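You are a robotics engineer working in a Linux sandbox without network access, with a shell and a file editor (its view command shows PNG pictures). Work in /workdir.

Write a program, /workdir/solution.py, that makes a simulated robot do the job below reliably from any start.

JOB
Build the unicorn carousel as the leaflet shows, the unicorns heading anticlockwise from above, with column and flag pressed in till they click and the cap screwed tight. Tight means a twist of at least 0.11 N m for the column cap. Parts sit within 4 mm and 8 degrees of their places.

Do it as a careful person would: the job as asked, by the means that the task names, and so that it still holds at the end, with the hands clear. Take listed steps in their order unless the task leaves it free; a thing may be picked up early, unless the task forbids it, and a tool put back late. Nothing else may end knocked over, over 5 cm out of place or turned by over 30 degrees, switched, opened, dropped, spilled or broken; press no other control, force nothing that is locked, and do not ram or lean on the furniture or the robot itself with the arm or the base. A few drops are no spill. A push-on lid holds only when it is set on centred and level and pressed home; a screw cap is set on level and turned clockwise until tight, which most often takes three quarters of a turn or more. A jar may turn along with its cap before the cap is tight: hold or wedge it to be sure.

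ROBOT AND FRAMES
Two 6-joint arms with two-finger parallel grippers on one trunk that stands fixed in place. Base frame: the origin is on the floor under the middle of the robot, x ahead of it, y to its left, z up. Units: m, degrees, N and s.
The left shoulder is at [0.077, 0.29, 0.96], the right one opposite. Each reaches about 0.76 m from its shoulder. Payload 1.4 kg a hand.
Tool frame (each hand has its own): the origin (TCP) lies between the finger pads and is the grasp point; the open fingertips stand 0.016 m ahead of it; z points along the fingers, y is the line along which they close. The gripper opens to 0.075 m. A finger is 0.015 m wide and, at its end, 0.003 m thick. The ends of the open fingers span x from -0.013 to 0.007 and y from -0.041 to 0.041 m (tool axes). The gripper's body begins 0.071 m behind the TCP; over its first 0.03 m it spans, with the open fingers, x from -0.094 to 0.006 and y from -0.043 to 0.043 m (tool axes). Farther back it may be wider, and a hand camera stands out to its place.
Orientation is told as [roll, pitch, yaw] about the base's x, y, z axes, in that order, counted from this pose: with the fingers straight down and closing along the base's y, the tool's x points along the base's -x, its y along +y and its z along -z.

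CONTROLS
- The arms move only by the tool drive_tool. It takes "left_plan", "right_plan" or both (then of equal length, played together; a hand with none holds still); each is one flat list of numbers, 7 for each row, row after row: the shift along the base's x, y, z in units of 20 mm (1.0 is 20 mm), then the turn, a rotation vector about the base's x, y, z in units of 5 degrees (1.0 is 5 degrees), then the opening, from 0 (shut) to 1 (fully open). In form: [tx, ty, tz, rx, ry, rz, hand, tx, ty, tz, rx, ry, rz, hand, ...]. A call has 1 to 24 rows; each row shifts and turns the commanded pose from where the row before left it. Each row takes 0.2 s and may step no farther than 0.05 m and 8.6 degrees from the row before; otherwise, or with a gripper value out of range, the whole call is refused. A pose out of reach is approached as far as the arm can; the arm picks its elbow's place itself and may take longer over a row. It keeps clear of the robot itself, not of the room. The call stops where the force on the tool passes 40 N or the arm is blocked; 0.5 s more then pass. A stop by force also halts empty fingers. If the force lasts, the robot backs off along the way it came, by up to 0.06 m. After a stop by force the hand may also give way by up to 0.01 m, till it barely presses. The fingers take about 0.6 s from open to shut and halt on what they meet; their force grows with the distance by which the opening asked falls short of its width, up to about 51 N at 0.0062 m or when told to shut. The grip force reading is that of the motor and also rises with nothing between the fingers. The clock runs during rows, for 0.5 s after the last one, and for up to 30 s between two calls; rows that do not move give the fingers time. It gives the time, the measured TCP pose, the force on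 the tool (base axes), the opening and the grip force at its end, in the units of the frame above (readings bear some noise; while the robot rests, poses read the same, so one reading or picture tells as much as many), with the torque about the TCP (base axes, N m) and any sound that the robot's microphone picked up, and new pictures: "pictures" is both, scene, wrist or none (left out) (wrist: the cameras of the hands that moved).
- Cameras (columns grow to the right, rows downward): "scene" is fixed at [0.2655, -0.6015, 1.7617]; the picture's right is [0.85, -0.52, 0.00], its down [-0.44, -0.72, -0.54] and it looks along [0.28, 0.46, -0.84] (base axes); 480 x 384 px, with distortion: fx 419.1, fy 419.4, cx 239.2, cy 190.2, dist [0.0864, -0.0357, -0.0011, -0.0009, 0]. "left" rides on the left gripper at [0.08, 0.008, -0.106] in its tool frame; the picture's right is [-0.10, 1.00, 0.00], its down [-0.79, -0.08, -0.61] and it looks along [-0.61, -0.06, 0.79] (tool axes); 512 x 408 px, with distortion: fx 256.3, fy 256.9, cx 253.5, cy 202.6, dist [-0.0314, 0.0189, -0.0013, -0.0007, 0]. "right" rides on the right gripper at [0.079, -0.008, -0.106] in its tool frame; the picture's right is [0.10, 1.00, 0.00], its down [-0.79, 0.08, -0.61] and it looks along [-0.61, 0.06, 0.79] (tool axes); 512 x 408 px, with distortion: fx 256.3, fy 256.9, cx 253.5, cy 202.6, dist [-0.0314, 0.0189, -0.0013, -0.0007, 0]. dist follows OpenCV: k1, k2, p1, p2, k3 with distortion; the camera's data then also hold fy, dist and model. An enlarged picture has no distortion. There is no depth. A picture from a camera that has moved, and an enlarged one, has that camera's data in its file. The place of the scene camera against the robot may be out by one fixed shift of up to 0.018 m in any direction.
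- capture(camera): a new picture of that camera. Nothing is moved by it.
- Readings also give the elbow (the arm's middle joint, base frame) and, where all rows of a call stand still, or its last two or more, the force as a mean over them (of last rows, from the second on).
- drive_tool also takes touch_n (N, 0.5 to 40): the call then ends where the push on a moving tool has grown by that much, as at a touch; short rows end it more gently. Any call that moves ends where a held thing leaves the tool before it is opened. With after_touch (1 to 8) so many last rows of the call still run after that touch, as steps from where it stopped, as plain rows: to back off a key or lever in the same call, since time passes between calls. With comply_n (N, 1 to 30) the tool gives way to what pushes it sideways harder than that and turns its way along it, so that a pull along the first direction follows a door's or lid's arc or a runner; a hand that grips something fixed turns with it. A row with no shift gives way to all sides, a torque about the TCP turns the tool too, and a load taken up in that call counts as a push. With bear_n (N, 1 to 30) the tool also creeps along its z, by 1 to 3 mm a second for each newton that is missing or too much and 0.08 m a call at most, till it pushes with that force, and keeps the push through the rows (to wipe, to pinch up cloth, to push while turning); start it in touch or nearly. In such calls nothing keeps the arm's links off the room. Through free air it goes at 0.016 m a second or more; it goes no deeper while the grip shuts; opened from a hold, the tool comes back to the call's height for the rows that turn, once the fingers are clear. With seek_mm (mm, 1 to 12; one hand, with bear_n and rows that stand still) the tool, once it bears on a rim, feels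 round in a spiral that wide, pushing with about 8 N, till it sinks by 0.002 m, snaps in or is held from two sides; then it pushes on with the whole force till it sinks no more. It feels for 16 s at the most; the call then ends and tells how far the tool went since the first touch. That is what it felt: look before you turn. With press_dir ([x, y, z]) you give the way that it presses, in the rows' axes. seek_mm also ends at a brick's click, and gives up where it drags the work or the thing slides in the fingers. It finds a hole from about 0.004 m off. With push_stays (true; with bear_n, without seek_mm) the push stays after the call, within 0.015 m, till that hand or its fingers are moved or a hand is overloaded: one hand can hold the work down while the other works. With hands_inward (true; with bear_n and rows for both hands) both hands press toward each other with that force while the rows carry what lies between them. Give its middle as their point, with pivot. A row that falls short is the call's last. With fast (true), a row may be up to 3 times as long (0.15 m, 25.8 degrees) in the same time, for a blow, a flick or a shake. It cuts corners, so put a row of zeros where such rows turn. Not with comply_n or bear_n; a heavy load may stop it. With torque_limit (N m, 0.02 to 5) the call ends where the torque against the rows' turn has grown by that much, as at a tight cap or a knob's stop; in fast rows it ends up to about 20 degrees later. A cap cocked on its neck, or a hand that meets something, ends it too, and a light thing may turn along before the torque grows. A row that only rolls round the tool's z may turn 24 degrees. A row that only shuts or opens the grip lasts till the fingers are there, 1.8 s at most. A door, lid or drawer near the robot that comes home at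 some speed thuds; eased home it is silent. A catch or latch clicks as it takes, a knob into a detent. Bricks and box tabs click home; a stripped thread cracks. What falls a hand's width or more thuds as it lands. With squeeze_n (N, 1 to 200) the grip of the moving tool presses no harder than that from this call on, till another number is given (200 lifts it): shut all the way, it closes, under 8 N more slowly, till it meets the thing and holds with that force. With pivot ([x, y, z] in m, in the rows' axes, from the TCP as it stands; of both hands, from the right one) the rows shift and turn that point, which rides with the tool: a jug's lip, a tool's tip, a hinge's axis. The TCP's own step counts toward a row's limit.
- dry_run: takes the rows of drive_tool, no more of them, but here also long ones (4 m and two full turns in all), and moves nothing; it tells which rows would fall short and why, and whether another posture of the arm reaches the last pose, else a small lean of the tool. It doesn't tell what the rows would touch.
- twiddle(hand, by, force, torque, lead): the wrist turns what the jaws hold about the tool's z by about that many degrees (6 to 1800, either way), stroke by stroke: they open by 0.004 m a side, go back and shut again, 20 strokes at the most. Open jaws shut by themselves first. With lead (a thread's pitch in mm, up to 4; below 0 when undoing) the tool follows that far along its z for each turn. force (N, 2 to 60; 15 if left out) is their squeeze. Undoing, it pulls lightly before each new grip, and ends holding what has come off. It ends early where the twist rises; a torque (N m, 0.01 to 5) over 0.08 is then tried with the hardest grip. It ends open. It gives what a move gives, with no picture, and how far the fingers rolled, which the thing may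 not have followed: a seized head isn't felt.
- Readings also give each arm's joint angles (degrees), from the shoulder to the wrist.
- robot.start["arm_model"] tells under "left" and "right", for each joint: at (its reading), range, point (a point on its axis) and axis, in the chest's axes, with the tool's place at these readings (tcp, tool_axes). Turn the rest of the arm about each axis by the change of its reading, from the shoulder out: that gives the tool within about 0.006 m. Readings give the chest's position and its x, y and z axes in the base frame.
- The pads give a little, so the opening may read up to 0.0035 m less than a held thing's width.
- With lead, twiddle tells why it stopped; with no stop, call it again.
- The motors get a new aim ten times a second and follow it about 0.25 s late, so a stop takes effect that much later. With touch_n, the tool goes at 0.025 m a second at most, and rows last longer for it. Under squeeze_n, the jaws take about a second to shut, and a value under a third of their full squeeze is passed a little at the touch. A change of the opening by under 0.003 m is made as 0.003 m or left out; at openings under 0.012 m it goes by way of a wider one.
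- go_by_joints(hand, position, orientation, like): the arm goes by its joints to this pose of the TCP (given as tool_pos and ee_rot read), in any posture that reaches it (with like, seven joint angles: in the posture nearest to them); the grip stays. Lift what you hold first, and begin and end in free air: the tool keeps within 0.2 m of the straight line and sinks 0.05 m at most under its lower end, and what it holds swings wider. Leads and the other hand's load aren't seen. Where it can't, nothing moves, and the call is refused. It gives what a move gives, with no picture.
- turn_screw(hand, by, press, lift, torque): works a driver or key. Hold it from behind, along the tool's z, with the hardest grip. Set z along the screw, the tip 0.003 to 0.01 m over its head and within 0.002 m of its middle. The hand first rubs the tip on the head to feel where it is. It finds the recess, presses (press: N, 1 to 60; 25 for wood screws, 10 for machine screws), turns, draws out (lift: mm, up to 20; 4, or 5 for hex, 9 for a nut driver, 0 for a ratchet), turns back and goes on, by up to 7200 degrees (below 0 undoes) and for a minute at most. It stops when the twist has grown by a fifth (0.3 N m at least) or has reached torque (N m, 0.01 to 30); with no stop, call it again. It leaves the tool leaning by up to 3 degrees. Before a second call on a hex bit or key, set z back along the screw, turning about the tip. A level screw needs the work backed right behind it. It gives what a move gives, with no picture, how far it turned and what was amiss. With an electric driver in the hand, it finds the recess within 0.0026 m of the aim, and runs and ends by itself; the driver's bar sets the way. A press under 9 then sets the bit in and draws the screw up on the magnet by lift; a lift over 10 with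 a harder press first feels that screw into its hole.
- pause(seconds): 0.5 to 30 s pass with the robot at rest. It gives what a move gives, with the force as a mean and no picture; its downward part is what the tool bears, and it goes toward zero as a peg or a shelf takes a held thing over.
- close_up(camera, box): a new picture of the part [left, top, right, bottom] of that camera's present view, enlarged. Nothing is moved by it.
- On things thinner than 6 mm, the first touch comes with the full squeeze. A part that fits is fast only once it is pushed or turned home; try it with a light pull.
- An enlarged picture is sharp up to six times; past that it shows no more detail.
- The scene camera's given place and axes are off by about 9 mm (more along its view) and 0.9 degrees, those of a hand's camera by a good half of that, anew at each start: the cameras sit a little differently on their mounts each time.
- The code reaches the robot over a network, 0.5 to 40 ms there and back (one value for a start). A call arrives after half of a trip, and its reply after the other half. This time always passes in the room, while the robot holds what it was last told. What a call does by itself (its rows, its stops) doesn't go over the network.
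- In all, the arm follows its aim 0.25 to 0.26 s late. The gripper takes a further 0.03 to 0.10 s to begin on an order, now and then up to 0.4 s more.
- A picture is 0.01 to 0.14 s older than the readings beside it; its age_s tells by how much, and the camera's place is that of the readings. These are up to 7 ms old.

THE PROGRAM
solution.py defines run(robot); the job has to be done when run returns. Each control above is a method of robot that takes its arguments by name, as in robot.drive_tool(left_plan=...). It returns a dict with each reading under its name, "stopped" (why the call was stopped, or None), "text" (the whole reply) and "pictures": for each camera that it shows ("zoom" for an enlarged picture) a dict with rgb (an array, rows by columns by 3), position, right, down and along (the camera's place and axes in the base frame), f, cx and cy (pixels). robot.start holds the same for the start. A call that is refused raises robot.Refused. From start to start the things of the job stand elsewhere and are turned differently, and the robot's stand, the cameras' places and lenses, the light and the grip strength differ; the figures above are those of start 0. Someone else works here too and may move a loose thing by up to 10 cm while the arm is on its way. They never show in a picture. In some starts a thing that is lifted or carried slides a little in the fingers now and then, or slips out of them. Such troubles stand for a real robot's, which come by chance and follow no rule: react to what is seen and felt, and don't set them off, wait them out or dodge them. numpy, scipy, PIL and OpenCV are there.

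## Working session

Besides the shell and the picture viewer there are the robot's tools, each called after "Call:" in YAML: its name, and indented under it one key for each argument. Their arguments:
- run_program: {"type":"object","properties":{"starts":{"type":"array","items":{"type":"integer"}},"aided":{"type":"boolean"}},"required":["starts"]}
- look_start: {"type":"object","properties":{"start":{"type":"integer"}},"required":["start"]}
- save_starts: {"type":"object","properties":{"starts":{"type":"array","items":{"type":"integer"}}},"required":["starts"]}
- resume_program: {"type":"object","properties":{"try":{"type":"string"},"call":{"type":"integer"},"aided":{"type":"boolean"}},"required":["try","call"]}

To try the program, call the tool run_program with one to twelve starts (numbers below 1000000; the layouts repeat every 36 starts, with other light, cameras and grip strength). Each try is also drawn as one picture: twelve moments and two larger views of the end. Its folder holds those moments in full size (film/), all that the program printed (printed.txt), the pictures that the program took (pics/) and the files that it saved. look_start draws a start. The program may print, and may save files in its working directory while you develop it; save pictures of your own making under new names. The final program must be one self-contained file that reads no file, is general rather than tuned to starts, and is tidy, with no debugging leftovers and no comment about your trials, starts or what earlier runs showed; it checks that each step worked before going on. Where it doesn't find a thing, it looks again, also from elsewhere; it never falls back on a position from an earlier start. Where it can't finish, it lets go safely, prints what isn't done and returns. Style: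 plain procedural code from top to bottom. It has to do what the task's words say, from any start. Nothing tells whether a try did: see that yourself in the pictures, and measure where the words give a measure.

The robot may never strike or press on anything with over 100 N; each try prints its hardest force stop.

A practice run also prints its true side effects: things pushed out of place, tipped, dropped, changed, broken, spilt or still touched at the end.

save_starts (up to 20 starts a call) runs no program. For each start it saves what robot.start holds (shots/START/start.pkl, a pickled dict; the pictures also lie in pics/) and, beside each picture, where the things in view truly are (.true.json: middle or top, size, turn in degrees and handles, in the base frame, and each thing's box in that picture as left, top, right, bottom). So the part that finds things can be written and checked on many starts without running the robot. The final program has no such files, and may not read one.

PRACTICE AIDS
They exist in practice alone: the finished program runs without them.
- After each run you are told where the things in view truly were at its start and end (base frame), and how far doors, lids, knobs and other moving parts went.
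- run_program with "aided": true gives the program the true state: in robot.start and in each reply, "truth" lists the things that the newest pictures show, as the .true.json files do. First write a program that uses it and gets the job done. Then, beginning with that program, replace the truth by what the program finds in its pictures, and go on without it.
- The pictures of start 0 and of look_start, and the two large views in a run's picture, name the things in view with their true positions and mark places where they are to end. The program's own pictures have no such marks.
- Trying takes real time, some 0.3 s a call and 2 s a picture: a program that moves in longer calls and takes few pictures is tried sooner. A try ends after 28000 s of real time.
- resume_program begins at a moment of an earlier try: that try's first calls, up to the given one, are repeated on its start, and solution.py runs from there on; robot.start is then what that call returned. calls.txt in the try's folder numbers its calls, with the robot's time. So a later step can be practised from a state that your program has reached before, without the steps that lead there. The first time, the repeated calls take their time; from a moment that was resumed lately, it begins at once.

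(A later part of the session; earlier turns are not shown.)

```bash
cd /workdir; cat src/80_handling.py
```

```text
# ------------------------------------------------------------------------------- handling parts

ROUGH = gauge_for(1.2, 2)


def approach(arm, tool, opening, squeeze):
    """Bring the open hand to a short way from a pose among things, and give that place."""
    ready = way_out(arm, tool, opening, WORLD["things"])
    if ready is None:
        raise Trouble(f"no room for the {arm['side']} hand")
    if gaps(arm_balls(arm, posture(arm), opening), WORLD["things"]) < 0:
        draw_back(arm, WORLD["things"])
    set_jaws(arm, opening, squeeze_n=squeeze)
    travel(arm, solve_joints(arm["root"], ready))
    return ready


def draw_back(arm, obstacles):
    """Draw the open hand back till nothing is between its jaws, if need be in several steps."""
    for _ in range(6):
        away = way_out(arm, tool_now(arm), arm["opening"], obstacles)
        if away is not None:
            return glide(arm, away)
        poses, _, free = retreats(arm, tool_now(arm), arm["opening"], obstacles)
        scores = np.minimum(free[:, 1:4].min(1), 5 * MM) + 0.5 * MM * np.arange(len(free))
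        say("no way out", mm(scores))  #D
        glide(arm, poses[scores.argmax(), 3])


def grip(thing, plan):
    """Go to a part, check in a picture that it is still there, and grip it."""
    arm, before = plan["arm"], thing["pose"]
    park(other(arm))
    ready = approach(arm, before @ plan["hold"], plan["opening"], HOLDS[thing["kind"]][3])
    picture = snap(arm, middle_of(thing), thing["shape"]["radius"] + 0.02)
    looked([picture], arm, thing, "grip", 0)  #D
    share = refit(thing, [picture], 5 * MM, (2.5, 3))
    colours = colour_share([picture], thing)
    lay_down(thing, [picture])
    say("take", thing["kind"], arm["side"], f"share {share:.2f} colours {colours:.2f}", md(difference(thing["pose"], before)))  #D
    if share < 0.45 or share + colours < 0.82:
        thing.update(pose=before, sure=False)
        raise Trouble(f"the {thing['kind']} is not where it was")
    tool = thing["pose"] @ plan["hold"]
    change = difference(tool, before @ plan["hold"])
    if norm(change[:3]) > 15 * MM or norm(change[3:]) > 15 * DEG:
        raise Trouble(f"the {thing['kind']} has to be taken in another way")
    ready = shift(*change[:3]) @ ready
    if abs(carry(inv(ready), tool_now(arm)[:3, 3])[1]) > 1.5 * MM:
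        glide(arm, ready)
    glide(arm, tool)
    settle(arm, tool, np.zeros(3), ROUGH, 2)
    set_jaws(arm, 0)
    for least in (10.7, 10.5, 10.2, 9.8) if "unicorn" in thing["kind"] else ():
        say("  first", mm(arm["width"]), WORLD["reply"][arm["side"] + "_gripper_force"])  #D
        set_jaws(arm, 0)                                  # so light a grip takes time to settle
        if arm["width"] > least * MM:                     # squashed foam would not go on its pole
            break
        say("  squashed", mm(arm["width"]))  #D
        set_jaws(arm, plan["opening"])
        set_jaws(arm, 0)
    say("  width", mm(arm["width"]), WORLD["reply"][arm["side"] + "_gripper_force"], md(difference(tool_now(arm), tool)))  #D
    arm.update(held=thing, lost=False, grip=inv(plan["hold"]), taken=(thing["pose"], plan["hold"]))
    check_grip(arm)
    return arm


def take(thing, plan):
    """Grip a part and lift it; if it lies under the deck's rim, it is drawn out first."""
    arm, deck = grip(thing, plan), things_of("deck")[0]
    tool = thing["pose"] @ plan["hold"]
    spheres = moved_balls(thing["pose"], thing["shape"]["balls"])
    ways = (spheres[:, :3] - deck["pose"][:3, 3]) * [1, 1, 0]
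    depths = (0.08 + spheres[:, 3] - norm(ways, axis=1)) * (spheres[:, 2] < deck["pose"][2, 3])
    if deck["placed"] and depths.max() > 0:
        tool = shift(*unit(ways[depths.argmax()]) * depths.max() + MM * UP) @ tool
        say("drawn out", mm(depths.max()))  #D
        glide(arm, tool)
    glide(arm, shift(z=LIFT) @ tool)
    check_grip(arm)


def holds_well(arm):
    width = HOLDS[arm["held"]["kind"]][0]
    return not arm["lost"] and 0.7 * width - 1.5 < arm["width"] / MM < width + 2


def is_squashed(arm):
    """Whether the hand presses a unicorn so flat that its hole is too narrow for a pole."""
    return arm["held"]["kind"] in UNICORNS and arm["width"] < 9.8 * MM


def check_grip(arm):
    if not holds_well(arm):
        raise Trouble(f"the hand is not holding the {arm['held']['kind']} properly")


def let_go(arm, thing):
    """Open the hand and draw it back from a thing."""
    width = max(HOLDS[thing["kind"]][0] * MM, arm["width"])
    arm["held"], thing["squash"] = None, np.eye(4)
    openings = np.minimum(width + np.array([14, 10, 6]) * MM, JAW)
    free = gaps(moved_balls(tool_now(arm), hand_balls(openings)), all_but(thing))
    set_jaws(arm, openings[np.argmax(np.minimum(free, 2.5 * MM))])
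    draw_back(arm, WORLD["things"])


def set_down(arm, target):
    """Lay the held part on the table."""
    thing, tool = arm["held"], target @ inv(arm["grip"])
    travel(arm, solve_joints(arm["root"], shift(z=LIFT) @ tool))
    check_grip(arm)
    glide(arm, shift(z=-2 * MM) @ tool, learn=False)
    thing["pose"] = target
    let_go(arm, thing)


def shove(thing):
    """Push or rake a part that cannot be gripped where it lies."""
    arm, start, end, sink = plan_shove(thing)
    park(other(arm))
    approach(arm, start, 0.0, 10)
    glide(arm, start)
    settle(arm, start, 14 * MM * UP, ROUGH, 2)
    follow(arm, line(arm, shift(z=-sink) @ start, end), 0.005, False)
    thing["pose"] = shift(*0.6 * (end - start)[:2, 3]) @ thing["pose"]
    draw_back(arm, all_but(thing))
    set_jaws(arm, 0.04)


def rearrange(thing, goal):
    """Set a part down in one of the goal's poses; if it cannot be taken, give it a push."""
    plan = plan_transfer(thing, goal) or plan_transfer(thing, goal)
    if plan:
        take(thing, plan)
        set_down(plan["arm"], plan["target"])
    elif thing["kind"] in ("pole", *UNICORNS) and lean(thing["pose"]) < 45 * DEG:
        raise Trouble(f"the {thing['kind']} cannot be taken from its board")
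    else:
        shove(thing)


def hand_over(giver, kind, goal):
    """Pass a unicorn that is held by its chest and rump to the other hand, which takes it by its
    flanks. Gives the goal's pose in which that hand can set it down."""
    thing, taker = giver["held"], other(giver)
    joints, hold, target = plan_hand_over(giver, kind, goal)
    travel(giver, joints)
    check_grip(giver)
    set_jaws(taker, 0.032, squeeze_n=6)
    travel(taker, solve_joints(taker["root"], thing["pose"] @ hold @ shift(z=-0.1)))
    glide(taker, thing["pose"] @ hold @ shift(z=-0.035))
    picture, before = snap(taker, middle_of(thing), 0.06), thing["pose"]
    looked([picture], taker, thing, "grip", 0)  #D
    share = refit(thing, [picture], 5 * MM, (2.5, 3))
    say("pass", f"{share:.2f}", md(difference(thing["pose"], before)))  #D
    tool = (thing["pose"] if share > 0.35 else before) @ hold
    glide(taker, tool @ shift(z=-0.025))
    glide(taker, tool)
    settle(taker, tool, np.zeros(3), ROUGH, 2)
    for arm, opening in ((taker, 0), (taker, 0), (giver, 0.062), (taker, 0)):
        try:
            set_jaws(arm, opening)
        except Stopped as trouble:                        # it may leave the first hand early
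            report(trouble)
        say("  widths", mm(taker["width"]), mm(giver["width"]), WORLD["reply"][taker["side"] + "_gripper_force"])  #D
    giver["held"], thing["kind"] = None, kind
    taker.update(held=thing, lost=False, grip=inv(hold), taken=(target, hold))
    glide(giver, tool_now(giver) @ shift(z=-0.1))
    check_grip(taker)
    return target


def stand_up(unicorn, goal):
    """Set a unicorn that lies on its side on its feet, in one of the goal's poses."""
    kind, unicorn["kind"] = unicorn["kind"], "fallen unicorn"
    try:
        giver = fetch(unicorn, anywhere(free_places(unicorn)))["arm"]
        target = hand_over(giver, kind, goal)
        park(giver)
        set_down(other(giver), target)
    except Trouble:
        if holder_of(unicorn) and holds_well(holder_of(unicorn)):
            lay_aside(holder_of(unicorn))
        free_hands()
        raise
    finally:
        unicorn["kind"] = kind


def fetch(thing, goal):
    """Take a part so that it can go to its goal; if need be, lay it down better first."""
    for _ in range(5):
        plan = plan_transfer(thing, goal) or plan_transfer(thing, goal)
        if plan:
            take(thing, plan)
            return plan
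        fallen = thing["kind"] in UNICORNS and lean(thing["pose"]) > 45 * DEG
        (stand_up if fallen else rearrange)(thing, stopover(thing, goal))
        locate(thing)
    raise Trouble(f"the {thing['kind']} cannot be taken")


def carousel():
    """The base and all that has been put on it, each after its carrier."""
    return things_of("base") + WORLD["built"]


def attach(thing, job):
    yaw = bearing((inv(job["carrier"]["pose"] @ job["seat"]) @ thing["pose"])[:3, 0])
    thing.update(carrier=job["carrier"], placed=True, sure=True, lean=np.eye(4),
                 seat=job["seat"] @ turn(Z, yaw * (job["kind"] != "pole")))
    WORLD["built"].append(thing)
    ride(carousel()[:-1])


def ride(fitted=()):
    """Put the models of the carousel's parts on their seats, except those that were just fitted."""
    for thing in carousel()[1:]:
        if not any(thing is one for one in fitted):
            thing["pose"] = thing["carrier"]["pose"] @ thing["seat"] @ thing["lean"]


def spin_model(angle):
    deck = things_of("deck")[0]
    deck.update(seat=deck["seat"] @ turn(Z, angle), pose=deck["pose"] @ turn(Z, angle))
    ride([deck])


def find_poles(pictures, span):
    """Find how far the deck has spun, up to span degrees, and how each pole leans in its hole.

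    A pole is taken to stand as before unless the pictures clearly say otherwise.
    """
    deck = things_of("deck")[0]
    spins = np.arange(-span, span + 1)
    tilts = lattice(*[np.linspace(-5, 5, 17) * DEG] * 2)
    tilts = tilts[norm(tilts, axis=1) < 5.1 * DEG]
    leans = shift(z=6 * MM) @ turn(X, tilts[:, 0]) @ turn(Y, tilts[:, 1]) @ shift(z=-6 * MM)
    totals, poles = -1.5 * np.minimum(abs(spins), 3), []
    for hole in np.array(HOLES) * MM:
        foot = deck["pose"] @ shift(*hole)
        moves = shift(*(carry(deck["pose"] @ turn(Z, spins * DEG), np.r_[hole, 0]) - foot[:3, 3]).T)
        standing_in = [one for one in riders(deck, "pole") if norm(one["seat"][:2, 3] - hole) < MM]
        for picture in pictures if not standing_in else ():
            totals += rod_scores(picture, {"shape": SHAPES["hole"], "pose": foot}, moves)
        for pole in standing_in:
            options = np.r_[leans, pole["lean"][None]]
            motions = moves[:, None] @ deck["pose"] @ pole["seat"] @ options @ inv(pole["pose"])
            scores = sum(stem_scores(picture, one, motions) for picture in pictures
                         for one in [pole] + riders(pole, *STRAWS))
            change = norm(difference(options, pole["lean"])[:, 3:], axis=1) / DEG
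            scores -= 1.5 * change + 8 * np.minimum(2 * change, 1)
            totals += scores.max(1)
            poles.append((pole, options[scores.argmax(1)]))
    for pole, best in poles:
        pole["lean"] = best[totals.argmax()]
    if abs(spins[totals.argmax()]) > 1.5: say("  spin found", spins[totals.argmax()], np.round(np.sort(totals)[[-1, -2, -5, 0]]))  #D
    spin_model(spins[totals.argmax()] * DEG)


def stem_scores(picture, thing, motions):
    """How many mm of a standing pole or straw show after each motion, less those that do not.

    Where something may hide it, nothing counts against it.
    """
    (*_, half, radius), eye = thing["shape"]["solids"][0], picture["pose"][:3, 3]
    distance = norm((thing["pose"][:3, 3] - eye)[:2])
    veils = [one for one in carousel()[3:] if one is not thing and one is not thing["carrier"]
             and norm((one["pose"][:3, 3] - eye)[:2]) < distance + 0.015]
    free = np.pad(uncovered(picture, veils + picture["loads"], False), SLIDE)
    colour = np.pad(np.float32(coloured(picture, thing["shape"]["paint"][-1][0], 0.1)), SLIDE)
    ends = carry((motions @ thing["pose"]).reshape(-1, 4, 4), np.outer([0, 2 * half], UP))
    spots, scales = pixels(picture, ends) + SLIDE, picture["f"] / norm(ends - eye, axis=2)
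    way = spots[:, 1] - spots[:, 0]
    normals = unit(way) @ [[0, 1], [-1, 0]]
    parts = (np.arange(int(half / 0.0012)) + 0.5) / int(half / 0.0012)

    def along(image, side):
        first, last = (spots + side * radius * scales[..., None] * normals[:, None]).swapaxes(0, 1)
        lines = first[:, None] + parts[:, None] * (last - first)[:, None]
        return sample(image, lines.reshape(len(motions), -1, 2)).reshape(lines.shape[:2])

    edges = cv2.dilate(edge_maps(picture)[directions(normals.mean(0))], np.ones((3, 3)))
    gains = ((along(colour, -0.35) + along(colour, 0.35))
             * (0.5 + along(edges, -1) + along(edges, 1)) / 4 - 0.4)
    gains = np.where(along(free, 0), gains, gains.clip(0)).mean(1)
    return (gains * norm(way, axis=1) / scales.mean(1) / MM).reshape(motions.shape[:-2])


def rod_scores(picture, thing, motions):
    """How much of a round thing's outline, filled with its colour, shows after each motion."""
    local, _, normals = (drawn if thing["shape"]["paint"] else projected)(picture, thing)
    maps, poses = edge_maps(picture), motions @ thing["pose"]

    def indices(points):
        spots = np.round(pixels(picture, carry(poses, points))).astype(int) + SLIDE
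        x, y = np.moveaxis(spots.clip(0, np.array(maps.shape[:0:-1]) - 1), -1, 0)
        return y, x

    edges = maps[(directions(normals), *indices(local))]
    if not thing["shape"]["paint"]:
        return edges.sum(-1)
    colour = np.pad(coloured(picture, thing["shape"]["paint"][-1][0], 0.1)
                    * uncovered(picture, picture["loads"] * thing["placed"], False), SLIDE)
    return np.sum((0.25 + edges) * colour[indices(local * UP)], -1)


def riders(carrier, *kinds):
    return [one for one in WORLD["built"] if one["carrier"] is carrier and one["kind"] in kinds]


def scene_for(thing, point):
    """The middle and radius of what has to be seen while a part's mouth is at a point."""
    base = carousel()[0]["pose"]
    if thing["kind"] == "canopy":
        return carry(base, 0.11 * UP), 0.14
    if things_of("canopy")[0]["placed"]:
        return carry(base, 0.195 * UP), 0.075
    return point + 0.35 * (carry(base, 0.04 * UP) - point), 0.1


def both_views(arm, thing, point):
    return [snap(one, *scene_for(thing, point)) for one in (arm, other(arm))]


def watch(arm, thing, point, sweep):
    """Bring the other hand's camera to where it sees a point from another side than this one's.

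    The canopy hides its place, so it is watched from low down, with all of the carousel.
    """
    watcher, (centre, radius) = other(arm), scene_for(thing, point)
    obstacles = sum([arm_things(arm, joints) for joints in [*sweep, None]], WORLD["things"])
    around = np.vstack([carry(one["pose"], one["shape"]["corners"])
< truncated lines 335-418 >
...nd"] == "pole":
        was = thing["pose"]  #D
        refit(thing, pictures, 2 * MM, (2, 2))
        say("  ends", md(difference(thing["pose"], was)))  #D
    arm["grip"] = inv(tool_now(arm)) @ thing["pose"]
    if not span and norm(difference(carousel()[0]["home"], home)[:3]) > 7 * MM:
        raise Trouble("the carousel has been pushed")


def find_in_hand(arm, pictures):
    """Find the held part anew; it may have slid or swung between the pads.

    The farther off a new place is, the better it has to fit. White tells nothing in the shade.
    """
    thing, pads = arm["held"], tool_now(arm) @ shift(z=8 * MM)
    before, count = thing["pose"], sum(thing["points"]) + 10
    tint = 0.5 * (thing["shape"]["paint"][-1][0] != "white")

    def rated():
        jump = difference(*[pose @ shift(*thing["shape"]["middle"])
                            for pose in (thing["pose"], before)])
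        doubt = min(0.02 * norm(jump[:3]) / MM + 0.005 * norm(jump[3:5]) / DEG, 0.15)
        worth = np.sum((thing["match"] - 0.35) * thing["points"]) / count - doubt
        return worth + tint * colour_share(pictures, thing), share_of([thing]), thing["pose"]

    found = [rated()]
    x, z, swing = lattice(*[np.arange(-18, 19, 1.5)] * 2, np.arange(-24, 25, 3)).T
    motions = pads @ shift(x * MM, 0, z * MM) @ turn(Y, swing * DEG) @ inv(pads)
    scores = sum(np.log(2 + rod_scores(picture, thing, motions)) for picture in pictures)
    likely = np.argmax(scores - 0.008 * norm([x, z, swing], axis=0))
    for guesses, doubt in ((motions[[likely]], 2), (motions[(x == 0) & (z == 0)][::2], 12),
                           (np.eye(4)[None], 3)):
        if refine(thing, pictures, guesses @ before, doubt * MM, (6, 6)) > 0.5:
            found.append(rated())
    _, share, thing["pose"] = max(found, key=lambda option: option[0])
    say("in hand", *[f"{one[0]:.2f}/{one[1]:.2f}" for one in found], md(difference(thing["pose"], before)))  #D
    if share < 0.39:
        raise Trouble(f"the {thing['kind']} is not to be seen in the hand")


def pink_on(pictures, poses, heights, count):
    """Votes for rings of points round the column at these poses: 1 for pink and -1 for not."""
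    local, votes = np.vstack([circle(22.1, z, count) for z in heights]) * MM, 0
    for picture in pictures:
        shown = np.float32((2 * coloured(picture, "pink", 0.1) - 1) * uncovered(picture, [], False))
        sights = unit(carry(inv(poses), picture["pose"][:3, 3])[:, None] - local)
        facing = np.sum(sights * unit(local * [1, 1, 0]), -1) > 0.15
        votes += facing * sample(np.pad(shown, 1), pixels(picture, carry(poses, local)) + 1)
    return votes.reshape(len(poses), len(heights), count)


def find_stripes(arm, pictures):
    """Slide, swing and turn the held column's model till its stripes lie on those that show.

    While the deck does not hide their lower ends, they also tell its height.
    """
    column, pads = arm["held"], tool_now(arm) @ shift(z=8 * MM)
    before, squash, found = column["pose"], column["squash"], []
    way, swings, rises = unit(np.cross(pads[:3, 1], before[:3, 2])), np.r_[-24:25:2], np.r_[-10:11]
    clear = carry(inv(things_of("deck")[0]["pose"]), before[:3, 3])[2] > 36 * MM

    def adopt(pose):
        column["pose"], arm["grip"] = pose, inv(tool_now(arm)) @ pose
        column["squash"] = squash_in(arm)

    for slide in np.linspace(-10, 10, 9) * MM:
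        poses = shift(*way * slide) @ pads @ turn(Y, swings * DEG) @ inv(pads) @ before
        rings = pink_on(pictures, poses @ squash, range(10, 100, 12), 72)
        waves = np.fft.ifft(rings.sum(1))[:, STRIPES]
        best = np.argmax(abs(waves) * (1 - 0.003 * abs(swings)))
        yaw = turn(Z, np.angle(waves[best]) / STRIPES)
        votes = pink_on(pictures, poses[[best]] @ squash @ yaw, range(-5, 119), STRIPES)[0].sum(1)
        rise = rises[np.argmax(np.convolve(votes, np.ones(104), "valid") - 0.4 * abs(rises))]
        adopt(poses[best] @ shift(z=clear * rise * MM) @ yaw)
        share = refine(column, pictures, [column["pose"]], 0, (2, 2))
        found.append((share - 5 * abs(slide), column["pose"]))
    adopt(max(found, key=lambda option: option[0])[1])
    say("  stripes", *[f"{one[0]:.2f}" for one in found], md(difference(column["pose"], before)))  #D


def study(pictures, thing, spread, span):
    cameras = [near(picture, 2, 0.4) for picture in pictures[1:]]
    group = find_axle(pictures)
    if thing and thing["kind"] == "column" and holder_of(thing):
        find_stripes(holder_of(thing), pictures)
    base, decks = group[0], group[1:2]
    poles = []
    if decks and not (thing and things_of("canopy")[0]["placed"]):
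        find_poles(pictures, span)
        poles = riders(decks[0], "pole")
        straws = [one for pole in poles for one in riders(pole, *STRAWS)]
        group = group + poles + straws
    searches, beliefs = [(group, 0)], carousel_beliefs(group, base["home"], 1, 3) + cameras
    if thing:
        was = thing["pose"]  #D
        searches.append(([thing], 2.5 * spread[0] * MM))
        beliefs.append(near(thing, *spread))
    fit(pictures, searches, beliefs)
    for deck in decks:
        spin = bearing((inv(base["pose"] @ deck["seat"]) @ deck["pose"])[:3, 0])
        deck["seat"] = deck["seat"] @ turn(Z, spin)
    for pole in poles:
        axis = (inv(pole["carrier"]["pose"] @ pole["seat"]) @ pole["pose"])[:3, 2]
        pole["lean"] = standing(6 * MM * UP, axis, (1, 0, 0)) @ shift(z=-6 * MM)
    ride(group)
    if thing: say("look", thing["kind"], thing["match"], thing["points"], md(difference(thing["pose"], was)))  #D
    if poles: say("  poles", *[f"{share_of([p]):.2f}{dg(difference(p['lean'], np.eye(4))[3:5]).round(1)}" for p in poles])  #D


def target_for(job, thing, height):
    """Where a held part has to be at this height in its carrier's frame.

    Round parts keep their yaw. A leaning pole is met at its top and then stood upright.
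    """
    carrier, way = job["carrier"], FITS[job["kind"]]
    place = job["seat"] @ shift(z=(height + way.mouth - way.seated) * MM)
    pose = carrier["pose"] @ inv(carrier["lean"]) @ place
    if height > way.meets - 10:
        pose[:3, 3] = (carrier["pose"] @ place)[:3, 3]
    yaw = 0.0 if "unicorn" in job["kind"] else bearing((inv(pose) @ thing["pose"])[:3, 0])
    return pose @ turn(Z, yaw) @ shift(z=-way.mouth * MM)


def mouth_of(thing, pose=None):
    return carry(thing["pose"] if pose is None else pose, FITS[thing["kind"]].mouth * MM * UP)


def bring(arm, job):
    """Carry the held part to above its place, and the other hand to where it can watch."""
    thing, goal = arm["held"], goal_for(job)
    park(other(arm))
    place = way_on(arm, goal)
    if place is None:
        raise Trouble(f"the {job['kind']} cannot be put on with this grip")
    sweep = upward(arm, place[None] @ inv(arm["grip"]), np.linspace(goal["rise"], 0, 3))[0]
    travel(arm, sweep[0])
    check_grip(arm)
    watch(arm, thing, mouth_of(thing, target_for(job, thing, FITS[job["kind"]].meets)), sweep)


def aim(arm, job, aside=(0, 0)):
    """Bring the held part's mouth to just above its carrier's, or to a place aside from that.

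    Its last way down is to be made by the shoulder alone, whose arc is allowed for. Gives how far
    from the carrier's axis that arc will pass, as far as the pictures tell.
    """
    thing, way = arm["held"], FITS[job["kind"]]
    for attempt in range(6):
        target, point = target_for(job, thing, way.meets - 1), mouth_of(thing, arm["grip"])
        joints = solve_joints(arm["root"], shift(*aside) @ target @ inv(arm["grip"]))
        if np.isnan(joints).any():
            raise Trouble(f"the place of the {job['kind']} is out of reach")
        frames = link_frames(arm["root"], joints)
        arc = jacobian(frames, carry(frames[6], point))[:3, 1]
        gauge = gauge_for((0.62, 0.62, 1.3), (1, 1, 3 if job["kind"] in UNICORNS else 20),
                          arc[:2] / arc[2])
        joints[1] += 3.5 * MM / arc[2]
        goal = tool_pose(arm["root"], joints)
        error = difference(goal @ shift(*point), tool_now(arm) @ shift(*point))
        say("aim", attempt, md(error))  #D
        if attempt == 5 or attempt and abs(gauge @ error).max() < 1.2 + 0.15 * attempt:
            return aside - error[:2] + error[2] * arc[:2] / arc[2]
        if norm(error[:3]) > 6 * MM:
            glide(arm, shift(z=2 * MM) @ goal)
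        settle(arm, goal, point, gauge, 5)
        say("  settled", md(difference(goal @ shift(*point), tool_now(arm) @ shift(*point))))  #D
        look(arm, mouth_of(thing, target))


def offset_of(job, thing, height):
    """Where a part's mouth is, in mm, from where it ought to be at a height."""
    target = target_for(job, thing, height)
    return (mouth_of(thing) - mouth_of(thing, target)) @ target[:3, :3] / MM


def is_engaged(job, thing):
    offset = offset_of(job, thing, FITS[job["kind"]].meets)
    return offset[2] < -2.6 and norm(offset[:2]) < 4.2


def peek(arm, job):
    """Hold a unicorn to one side for a look, since it hides its pole from the hand's camera."""
    thing, way = arm["held"], FITS[job["kind"]]
    above = target_for(job, thing, way.released) @ shift(z=(way.meets + 14 - way.released) * MM)
    for aside in (0.03, 0.022):
        tool = above @ shift(y=-aside) @ inv(arm["grip"])
        joints = solve_joints(arm["root"], tool)
        if leeway(joints) > 0 and room(arm, joints[None], arm_things(other(arm)))[0] > -0.005:
            glide(arm, tool)
            return look(arm, mouth_of(thing), (2, 3))


def engage(arm, job):
    """Get the held part started on its carrier. If it stops on the chamfer, it is steered in.

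    After a miss, the next aim allows for how the part drifted on its way down.
    """
    thing, meets, drift = arm["held"], FITS[job["kind"]].meets, np.zeros(2)
    for _ in range(6):
        if is_squashed(arm):
            raise Trouble(f"the {job['kind']} is squashed")
        if job["kind"] in UNICORNS:
            peek(arm, job)
        aimed = aim(arm, job, -drift)
        for depth in (4, 6, 7):
            (plunge if depth < 7 else lower)(arm, job, meets - depth)
            look(arm, mouth_of(thing), (1, 2))
            offset = offset_of(job, thing, meets)
            if depth < 7:
                landed = (mouth_of(thing) - mouth_of(thing, target_for(job, thing, meets - 1)))[:2]
            say("engage", offset, *(["aimed", radial(arm, aimed), "landed", radial(arm, landed)] if depth < 7 else []))  #D
            if is_engaged(job, thing):
                return
            if norm(offset[:2]) > 2.2 or (depth > 4 and offset[2] > -0.8):
                break
        drift += 0.6 * (np.clip(landed - aimed, -1.5 * MM, 1.5 * MM) - drift)
        glide(arm, shift(z=(7 - offset[2]) * MM) @ tool_now(arm))
        look(arm, mouth_of(thing), (2, 3))
    raise Trouble(f"the {job['kind']} does not go on")


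def height_of(job, thing):
    """How high a part is in its carrier's frame, in mm."""
    return carry(inv(job["carrier"]["pose"]), thing["pose"][:3, 3])[2] / MM


def plunge(arm, job, height):
    """Lower the held part to a height in its carrier's mouth with the shoulder alone."""
    thing, way = arm["held"], np.array([0, 1, 0, 0, 0, 0])
    for _ in range(3):
        joints, reach = posture(arm), norm((thing["pose"][:3, 3] - arm["root"][:3, 3])[:2])
        angle = (height_of(job, thing) - height) * MM / reach
        rows = [command_for(arm, joints + way * angle * part, way)
                for part in (0, 0.3, 0.55, 0.8, 1)]
        drive(arm, np.where(way, rows, arm["command"]))
        say("plunge", f"{height_of(job, arm['held']) - FITS[job['kind']].meets:.1f}", dg(posture(arm) - joints), arm["wrench"])  #D
        if height_of(job, thing) < FITS[job["kind"]].meets + 1.2:
            return
        learn_lag(arm, way)


def lower(arm, job, height, force=0.0):
    """Slide the held part down to a height on its carrier, leaning on it with a force."""
    thing = arm["held"]
    target = target_for(job, thing, height)
    start, end = tool_now(arm), target @ inv(arm["grip"])
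    step = difference(end, start)
    count = int(norm(step[:3]) / (5 * MM)) + 3
    path = solve_joints(arm["root"], np.array([nudged(start, step * part)
                                               for part in np.linspace(0, 1, count + 1)]))
    if leeway(path).min() < -3.5 * DEG:
        raise Trouble("the way down is out of reach")
    rows = [command_for(arm, joints, way) for joints, way in zip(path[1:], ways_along(path))]
    give = give_for(arm, path[-1], mouth_of(thing, arm["grip"]), -target[:3, 2])
    drive(arm, [row + give * min(0.3 * k, force, 1) for k, row in enumerate(rows)]
          + [rows[-1] + give * force])
    say("lower", force, f"{height_of(job, thing) - height:.1f}", md(difference(thing["pose"], target)), arm["wrench"])  #D


def thread(arm, job):
    """Draw a straw or a unicorn a little way down its pole, so that the pole stands upright.

    It is to slide the rest of the way by itself; pushed, it would bind and tip the deck.
    """
    thing, way = arm["held"], FITS[job["kind"]]
    for height in [way.meets - 11] * (job["kind"] in UNICORNS) + [way.released]:
        lower(arm, job, height)
        look(arm, mouth_of(thing), (1, 2))
        say("thread", offset_of(job, thing, height))  #D
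        if not is_engaged(job, thing):
            raise Trouble(f"the {job['kind']} has missed its pole")
    for _ in range(2):
        offset = offset_of(job, thing, way.released)
        if norm(offset[:2]) < 1.3 or offset[2] > 8:
            break
        settle(arm, target_for(job, thing, way.released + offset[2]) @ inv(arm["grip"]),
               mouth_of(thing, arm["grip"]), gauge_for((0.7, 0.7, 4), 1.5), 2)
        look(arm, mouth_of(thing), (1, 2))
        say("thread", offset_of(job, thing, way.released))  #D


def press(arm, point, force):
    """Press down with a point of the tool for a moment. A stop of the arm only ends that."""
    rest, give = arm["command"], give_for(arm, posture(arm), point, -force * UP)
    try:
        drive(arm, [rest + give * part for part in (0.2, 0.5, 0.8, 1, 1, 1, 1, 0.7, 0.4, 0.15, 0)])
    except Stopped:
        pass
    say("press", force, dg(give), WORLD["clicked"], arm["wrench"])  #D


def seat(arm, job):
    """Push the held part home; the column and the flag have to click."""
    thing, way, clicks = arm["held"], FITS[job["kind"]], job["kind"] in CLICKING
    for force in way.forces:
        lower(arm, job, way.released, 1.5 if clicks else force)
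        if clicks and not WORLD["clicked"]:
            press(arm, mouth_of(thing, arm["grip"]), force - 1.5)
        look(arm, mouth_of(thing), (2, 3))
        offset = offset_of(job, thing, way.released)
        say("seat", force, offset)  #D
        if WORLD["clicked"] if clicks else offset[2] < 2.5:
            return
    raise Trouble(f"the {job['kind']} does not go home")
```

```bash
cd /workdir; cat src/87_headings.py; sed -n 333,420p src/80_handling.py
```

```text
# ---------------------------------------------------------------------- the unicorns' headings

def view_unicorns():
    """Look under the canopy with both hands and find how far each unicorn is turned on its pole."""
    unicorns, centre = things_of(*UNICORNS), carry(carousel()[0]["pose"], 0.085 * UP)
    points, pictures = np.vstack([carry(one["pose"], COAT * MM) for one in unicorns]), []
    for arm in WORLD["arms"]:
        park(other(arm))
        postures = viewpoints(arm, centre, 0.09, (0.22, 0.4), (0, 22))
        pictures += [snap(arm, centre, 0.1)
                     for _ in tour(arm, postures, points, things_of("column", "canopy"), 2, 0.3)]
    looked(pictures, arm, None, None, 90)  #D
    for span in (90, 6):
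        study(pictures, None, None, span)
    for unicorn in unicorns:
        find_heading(pictures, unicorn)


def find_heading(pictures, unicorn):
    """Fit a unicorn from each of the headings at which its outline lies best on the edges."""
    place, scores = unicorn["carrier"]["pose"] @ shift(*unicorn["seat"][:3, 3]), []
    poses = place @ turn(Z, np.arange(-64, 65, 4) * DEG)
    for unicorn["pose"] in poses:
        edges = []
        for picture in pictures:
            _, spots, normals = drawn(picture, unicorn)
            x, y = np.round(spots).astype(int).T + SLIDE
            edges.extend(edge_maps(picture)[directions(normals), y, x])
        scores.append(sum(edges) / (len(edges) + 20))
    share = refine(unicorn, pictures, poses[np.argsort(scores)[-3:]], 1.5 * MM, (0.7, (2, 2, 5)))
    say("heading", unicorn["kind"], f"share {share:.2f}", unicorn["points"], md(difference(unicorn["pose"], place)))  #D
    if share > 0.5:
        yaw = bearing((inv(place) @ unicorn["pose"])[:3, 0])
        unicorn["seat"] = shift(*unicorn["seat"][:3, 3]) @ turn(Z, yaw)
    ride()


def plan_nudge(unicorn, count=3000):
    """A cost, an arm and a pose in the frame of the unicorn's pole, in which the shut fingertips
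    have pushed its head or its tail, whichever stands out, back in line."""
    yaw, fingers = bearing(unicorn["seat"][:3, 0]), hand_balls(0.0)[:2 * len(FINGER)]
    skew, dip, roll = RANDOM.uniform((-35, 0, -112), (35, 35, 112), (count, 3)).T * DEG
    holds = (shift(-np.sign(yaw) * 17 * MM * np.cos(yaw), 0, unicorn["seat"][2, 3] + 24 * MM)
             @ hand_pose(np.pi / 2 + skew, np.pi / 2 - dip) @ turn(Z, roll) @ shift(z=-14 * MM))
    holds[:, 1, 3] -= (carry(holds, fingers[:, :3])[..., 1] + fingers[:, 3]).max(1) + 5.6 * MM
    tools, best = unicorn["carrier"]["pose"] @ holds, (np.inf, None, None)
    for arm in WORLD["arms"]:
        joints = solve_joints(arm["root"], tools)
        costs = awkwardness(joints) + abs(skew)
        good = cheapest(costs + RANDOM.uniform(0, 1, count), 500)
        others = all_but(unicorn, unicorn["carrier"])
        costs = costs[good] + crowding(arm, joints[good], 0.0, others)
        for i in cheapest(costs, 5):
            if costs[i] < best[0] and way_out(arm, tools[good[i]], 0, WORLD["things"]) is not None:
                best = (costs[i], arm, holds[good[i]])
    return best


def nudge(unicorn, arm, hold):
    pole = unicorn["carrier"]
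    park(other(arm))
    approach(arm, pole["pose"] @ hold, 0.0, 10)
    before = unicorn["pose"]
    share = refine(unicorn, [snap(arm, middle_of(unicorn), 0.07)], [before], 5 * MM, (2.5, 1.5))
    say("nudge", arm["side"], f"share {share:.2f}", md(difference(unicorn["pose"], before)))  #D
    tool = shift(*(unicorn["pose"] - before)[:3, 3] * (share > 0.45)) @ pole["pose"] @ hold
    glide(arm, tool, 0.005)
    settle(arm, tool, 14 * MM * UP, gauge_for(0.8, 3), 2)
    say("  nudged", md(difference(tool_now(arm), tool)), arm["wrench"])  #D
    draw_back(arm, WORLD["things"])
    set_jaws(arm, 0.04)


def line_up(unicorn):
    """Nudge a unicorn back in line or, while the cap is free, spin it to where that can be done."""
    options = []
    for spin in [0] if things_of("crown")[0]["placed"] else np.arange(-150, 181, 30) * DEG:
        spin_model(spin)
        cost, arm, hold = plan_nudge(unicorn)
        options.append((cost + 2 * (abs(spin) > DEG) + abs(spin) / np.pi, spin, arm, hold))
        spin_model(-spin)
    cost, spin, arm, hold = min(options, key=lambda option: option[0])
    say("line up", unicorn["kind"], f"{cost:.1f}", dg(spin), np.array([one[0] for one in options]))  #D
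    if arm is None:
        raise Trouble("a unicorn that has turned is out of reach")
    if abs(spin) > DEG:
        spin_deck(spin)
    else:
        nudge(unicorn, arm, hold)


def check_headings():
    """The unicorns sit loosely, so the work on the carousel may have turned some of them."""
    for _ in range(8):
        try:
            view_unicorns()
            unicorn = min(things_of(*UNICORNS), key=lambda one: one["seat"][0, 0])
            if unicorn["seat"][0, 0] > np.cos(5 * DEG):
                return
            line_up(unicorn)
        except Trouble as trouble:
            report(trouble)
            free_hands()
    if things_of("flag")[0]["placed"]:
        raise Trouble("a unicorn stays out of line")
    obstacles = sum([arm_things(arm, joints) for joints in [*sweep, None]], WORLD["things"])
    around = np.vstack([carry(one["pose"], one["shape"]["corners"])
                        for one in carousel() + [thing]])
    around = RANDOM.choice(around[norm(around - centre, axis=1) < max(radius, 0.09)], 40)
    if thing["kind"] == "canopy":
        point, elevation, aims = centre, 0.2, [(0.09, (0.25, 0.45), (0, 30))] * 2
    else:
        elevation, aims = 0.5, [(size, (0.17, 0.38), (10, 65)) for size in (0.04, 0.07)]
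    postures = np.vstack([viewpoints(watcher, point, *one, obstacles) for one in aims])
    blinds = [] if thing["kind"] == "canopy" else all_but(thing)
    heights = (0.002, -0.02, -0.05) if thing["kind"] in STRAWS + UNICORNS else (0.002,)
    rings = point + np.vstack([circle(0.008, height, 8) for height in heights])
    mouth = sightlines(watcher, postures, rings, blinds)[0].mean(1)
    rest = sightlines(watcher, postures, around, [])[0].mean(1)
    ways = carry(tool_pose(watcher["root"], postures), watcher["mount"][:3, 3]) - point
    own = carry(tool_now(arm), arm["mount"][:3, 3]) - point
    across = abs(np.sin(bearing(ways) - bearing(own)))
    costs = (-3 * mouth - 4 * rest - 2.5 * across + 3 * norm(ways, axis=1)
             + 1.5 * abs(unit(ways)[:, 2] - elevation) + 0.1 * effort(watcher, postures))
    go_to_one(watcher, postures, costs)
    i = np.argmin(norm(postures - posture(watcher), axis=1))  #D
    say("watch", f"seen {mouth[i]:.2f} {rest[i]:.2f} across {across[i]:.2f}", mm(ways[i]))  #D


def carousel_beliefs(parts, home, doubt, spin=0.02):
    """That the base is within doubt mm of its home and that the other parts are on their seats."""
    beliefs = [near(parts[0], (doubt, doubt, 1.5), (0.3, 0.3, 0.1), home)]
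    for part in parts[1:]:
        looseness = (((0.3, 0.3, 0.6), (1.2, 1.2, spin)) if part["kind"] == "deck"
                     else LOOSENESS.get(part["kind"], (0.25, 0.5)))
        beliefs.append(near(part, *looseness, part["seat"] @ part["lean"], part["carrier"]))
    return beliefs


def find_axle(pictures):
    """Fit the parts on the carousel's axis and give them.

    The last picture finds them. Then the first one's camera is taken to be right, so that all
    comes out in its arm's own frame. If no outlines fit, their colours have to be in place.
    """
    axle = [one for one in carousel() if one["kind"] in ANCHORS]
    base, camera, home = axle[0], pictures[-1]["pose"], axle[0]["home"]
    base["pose"] = home
    ride()
    best = (0.5, [one["pose"] for one in axle + pictures], home)
    for attempt, doubt in enumerate((8, 0, 12, 0, 16, 20, 24)):
        jitter = RANDOM.normal(0, attempt > 1, 6) * np.r_[[2 * MM] * 3, DEG, DEG, 0]
        base["pose"], pictures[-1]["pose"] = nudged(home, jitter), camera
        ride()
        fit(pictures[-1:], [(axle, doubt * MM)],
            carousel_beliefs(axle, home, max(doubt / 2 - 1, 3)))
        fit(pictures, [(axle, 5 * MM * (doubt > 0))],
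            carousel_beliefs(axle, home, max(doubt / 4 - 1, 1))
            + [near(picture, 2, 0.4) for picture in pictures[1:]])
        say("  axle", f"{share_of(axle, 0):.2f} {share_of(axle, -1):.2f}", sum(one["points"] for one in axle), "base", md(difference(base["pose"], home)), "cam", md(difference(pictures[-1]["pose"], camera)), "deck", dg(difference(axle[1]["pose"], base["pose"])[3:5]) if axle[1:] else "")  #D
        if share_of(axle) > best[0]:
            shown = doubt > 12 or share_of(axle[:2], 0) > 0.5
            best = (share_of(axle), [one["pose"] for one in axle + pictures],
                    shift(*base["pose"][:2, 3], TABLE) if shown else home)
        if best[0] > 0.7 - 0.03 * attempt:
            break
    for one, pose in zip(axle + pictures, best[1]):
        one["pose"] = pose
    base["home"] = best[2]
    ride(axle)
    if best[0] <= 0.5: say("  colours", *[f"{colour_share(pictures, one):.2f}" for one in axle])  #D
    if best[0] <= 0.5 and max(colour_share(pictures, one) for one in axle[:2]) < 0.6:
        raise Trouble("the carousel is not as it was")
    return axle


def look(arm, point, spread=(1, 1), span=0):
    """Fit the carousel and the held part, which may be off by spread, in both hands' pictures.

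    At the first look, span tells by how many degrees the deck may have spun.
    """
    thing, home = arm["held"], carousel()[0]["home"]
    pictures = both_views(arm, thing, point)
    looked(pictures, arm, thing, spread, span or 9)  #D
    study(pictures, thing, spread, span or 9)
    check_grip(arm)
    if share_of([thing]) < 0.5 or thing["kind"] != "column" and any(
            count > 15 and share < 0.7 and colour_share([picture], thing) < 0.35
            for picture, share, count in zip(pictures, thing["match"], thing["points"])):
        find_in_hand(arm, pictures)
    if span and thing["kind"] == "pole":
        was = thing["pose"]  #D
        refit(thing, pictures, 2 * MM, (2, 2))
```

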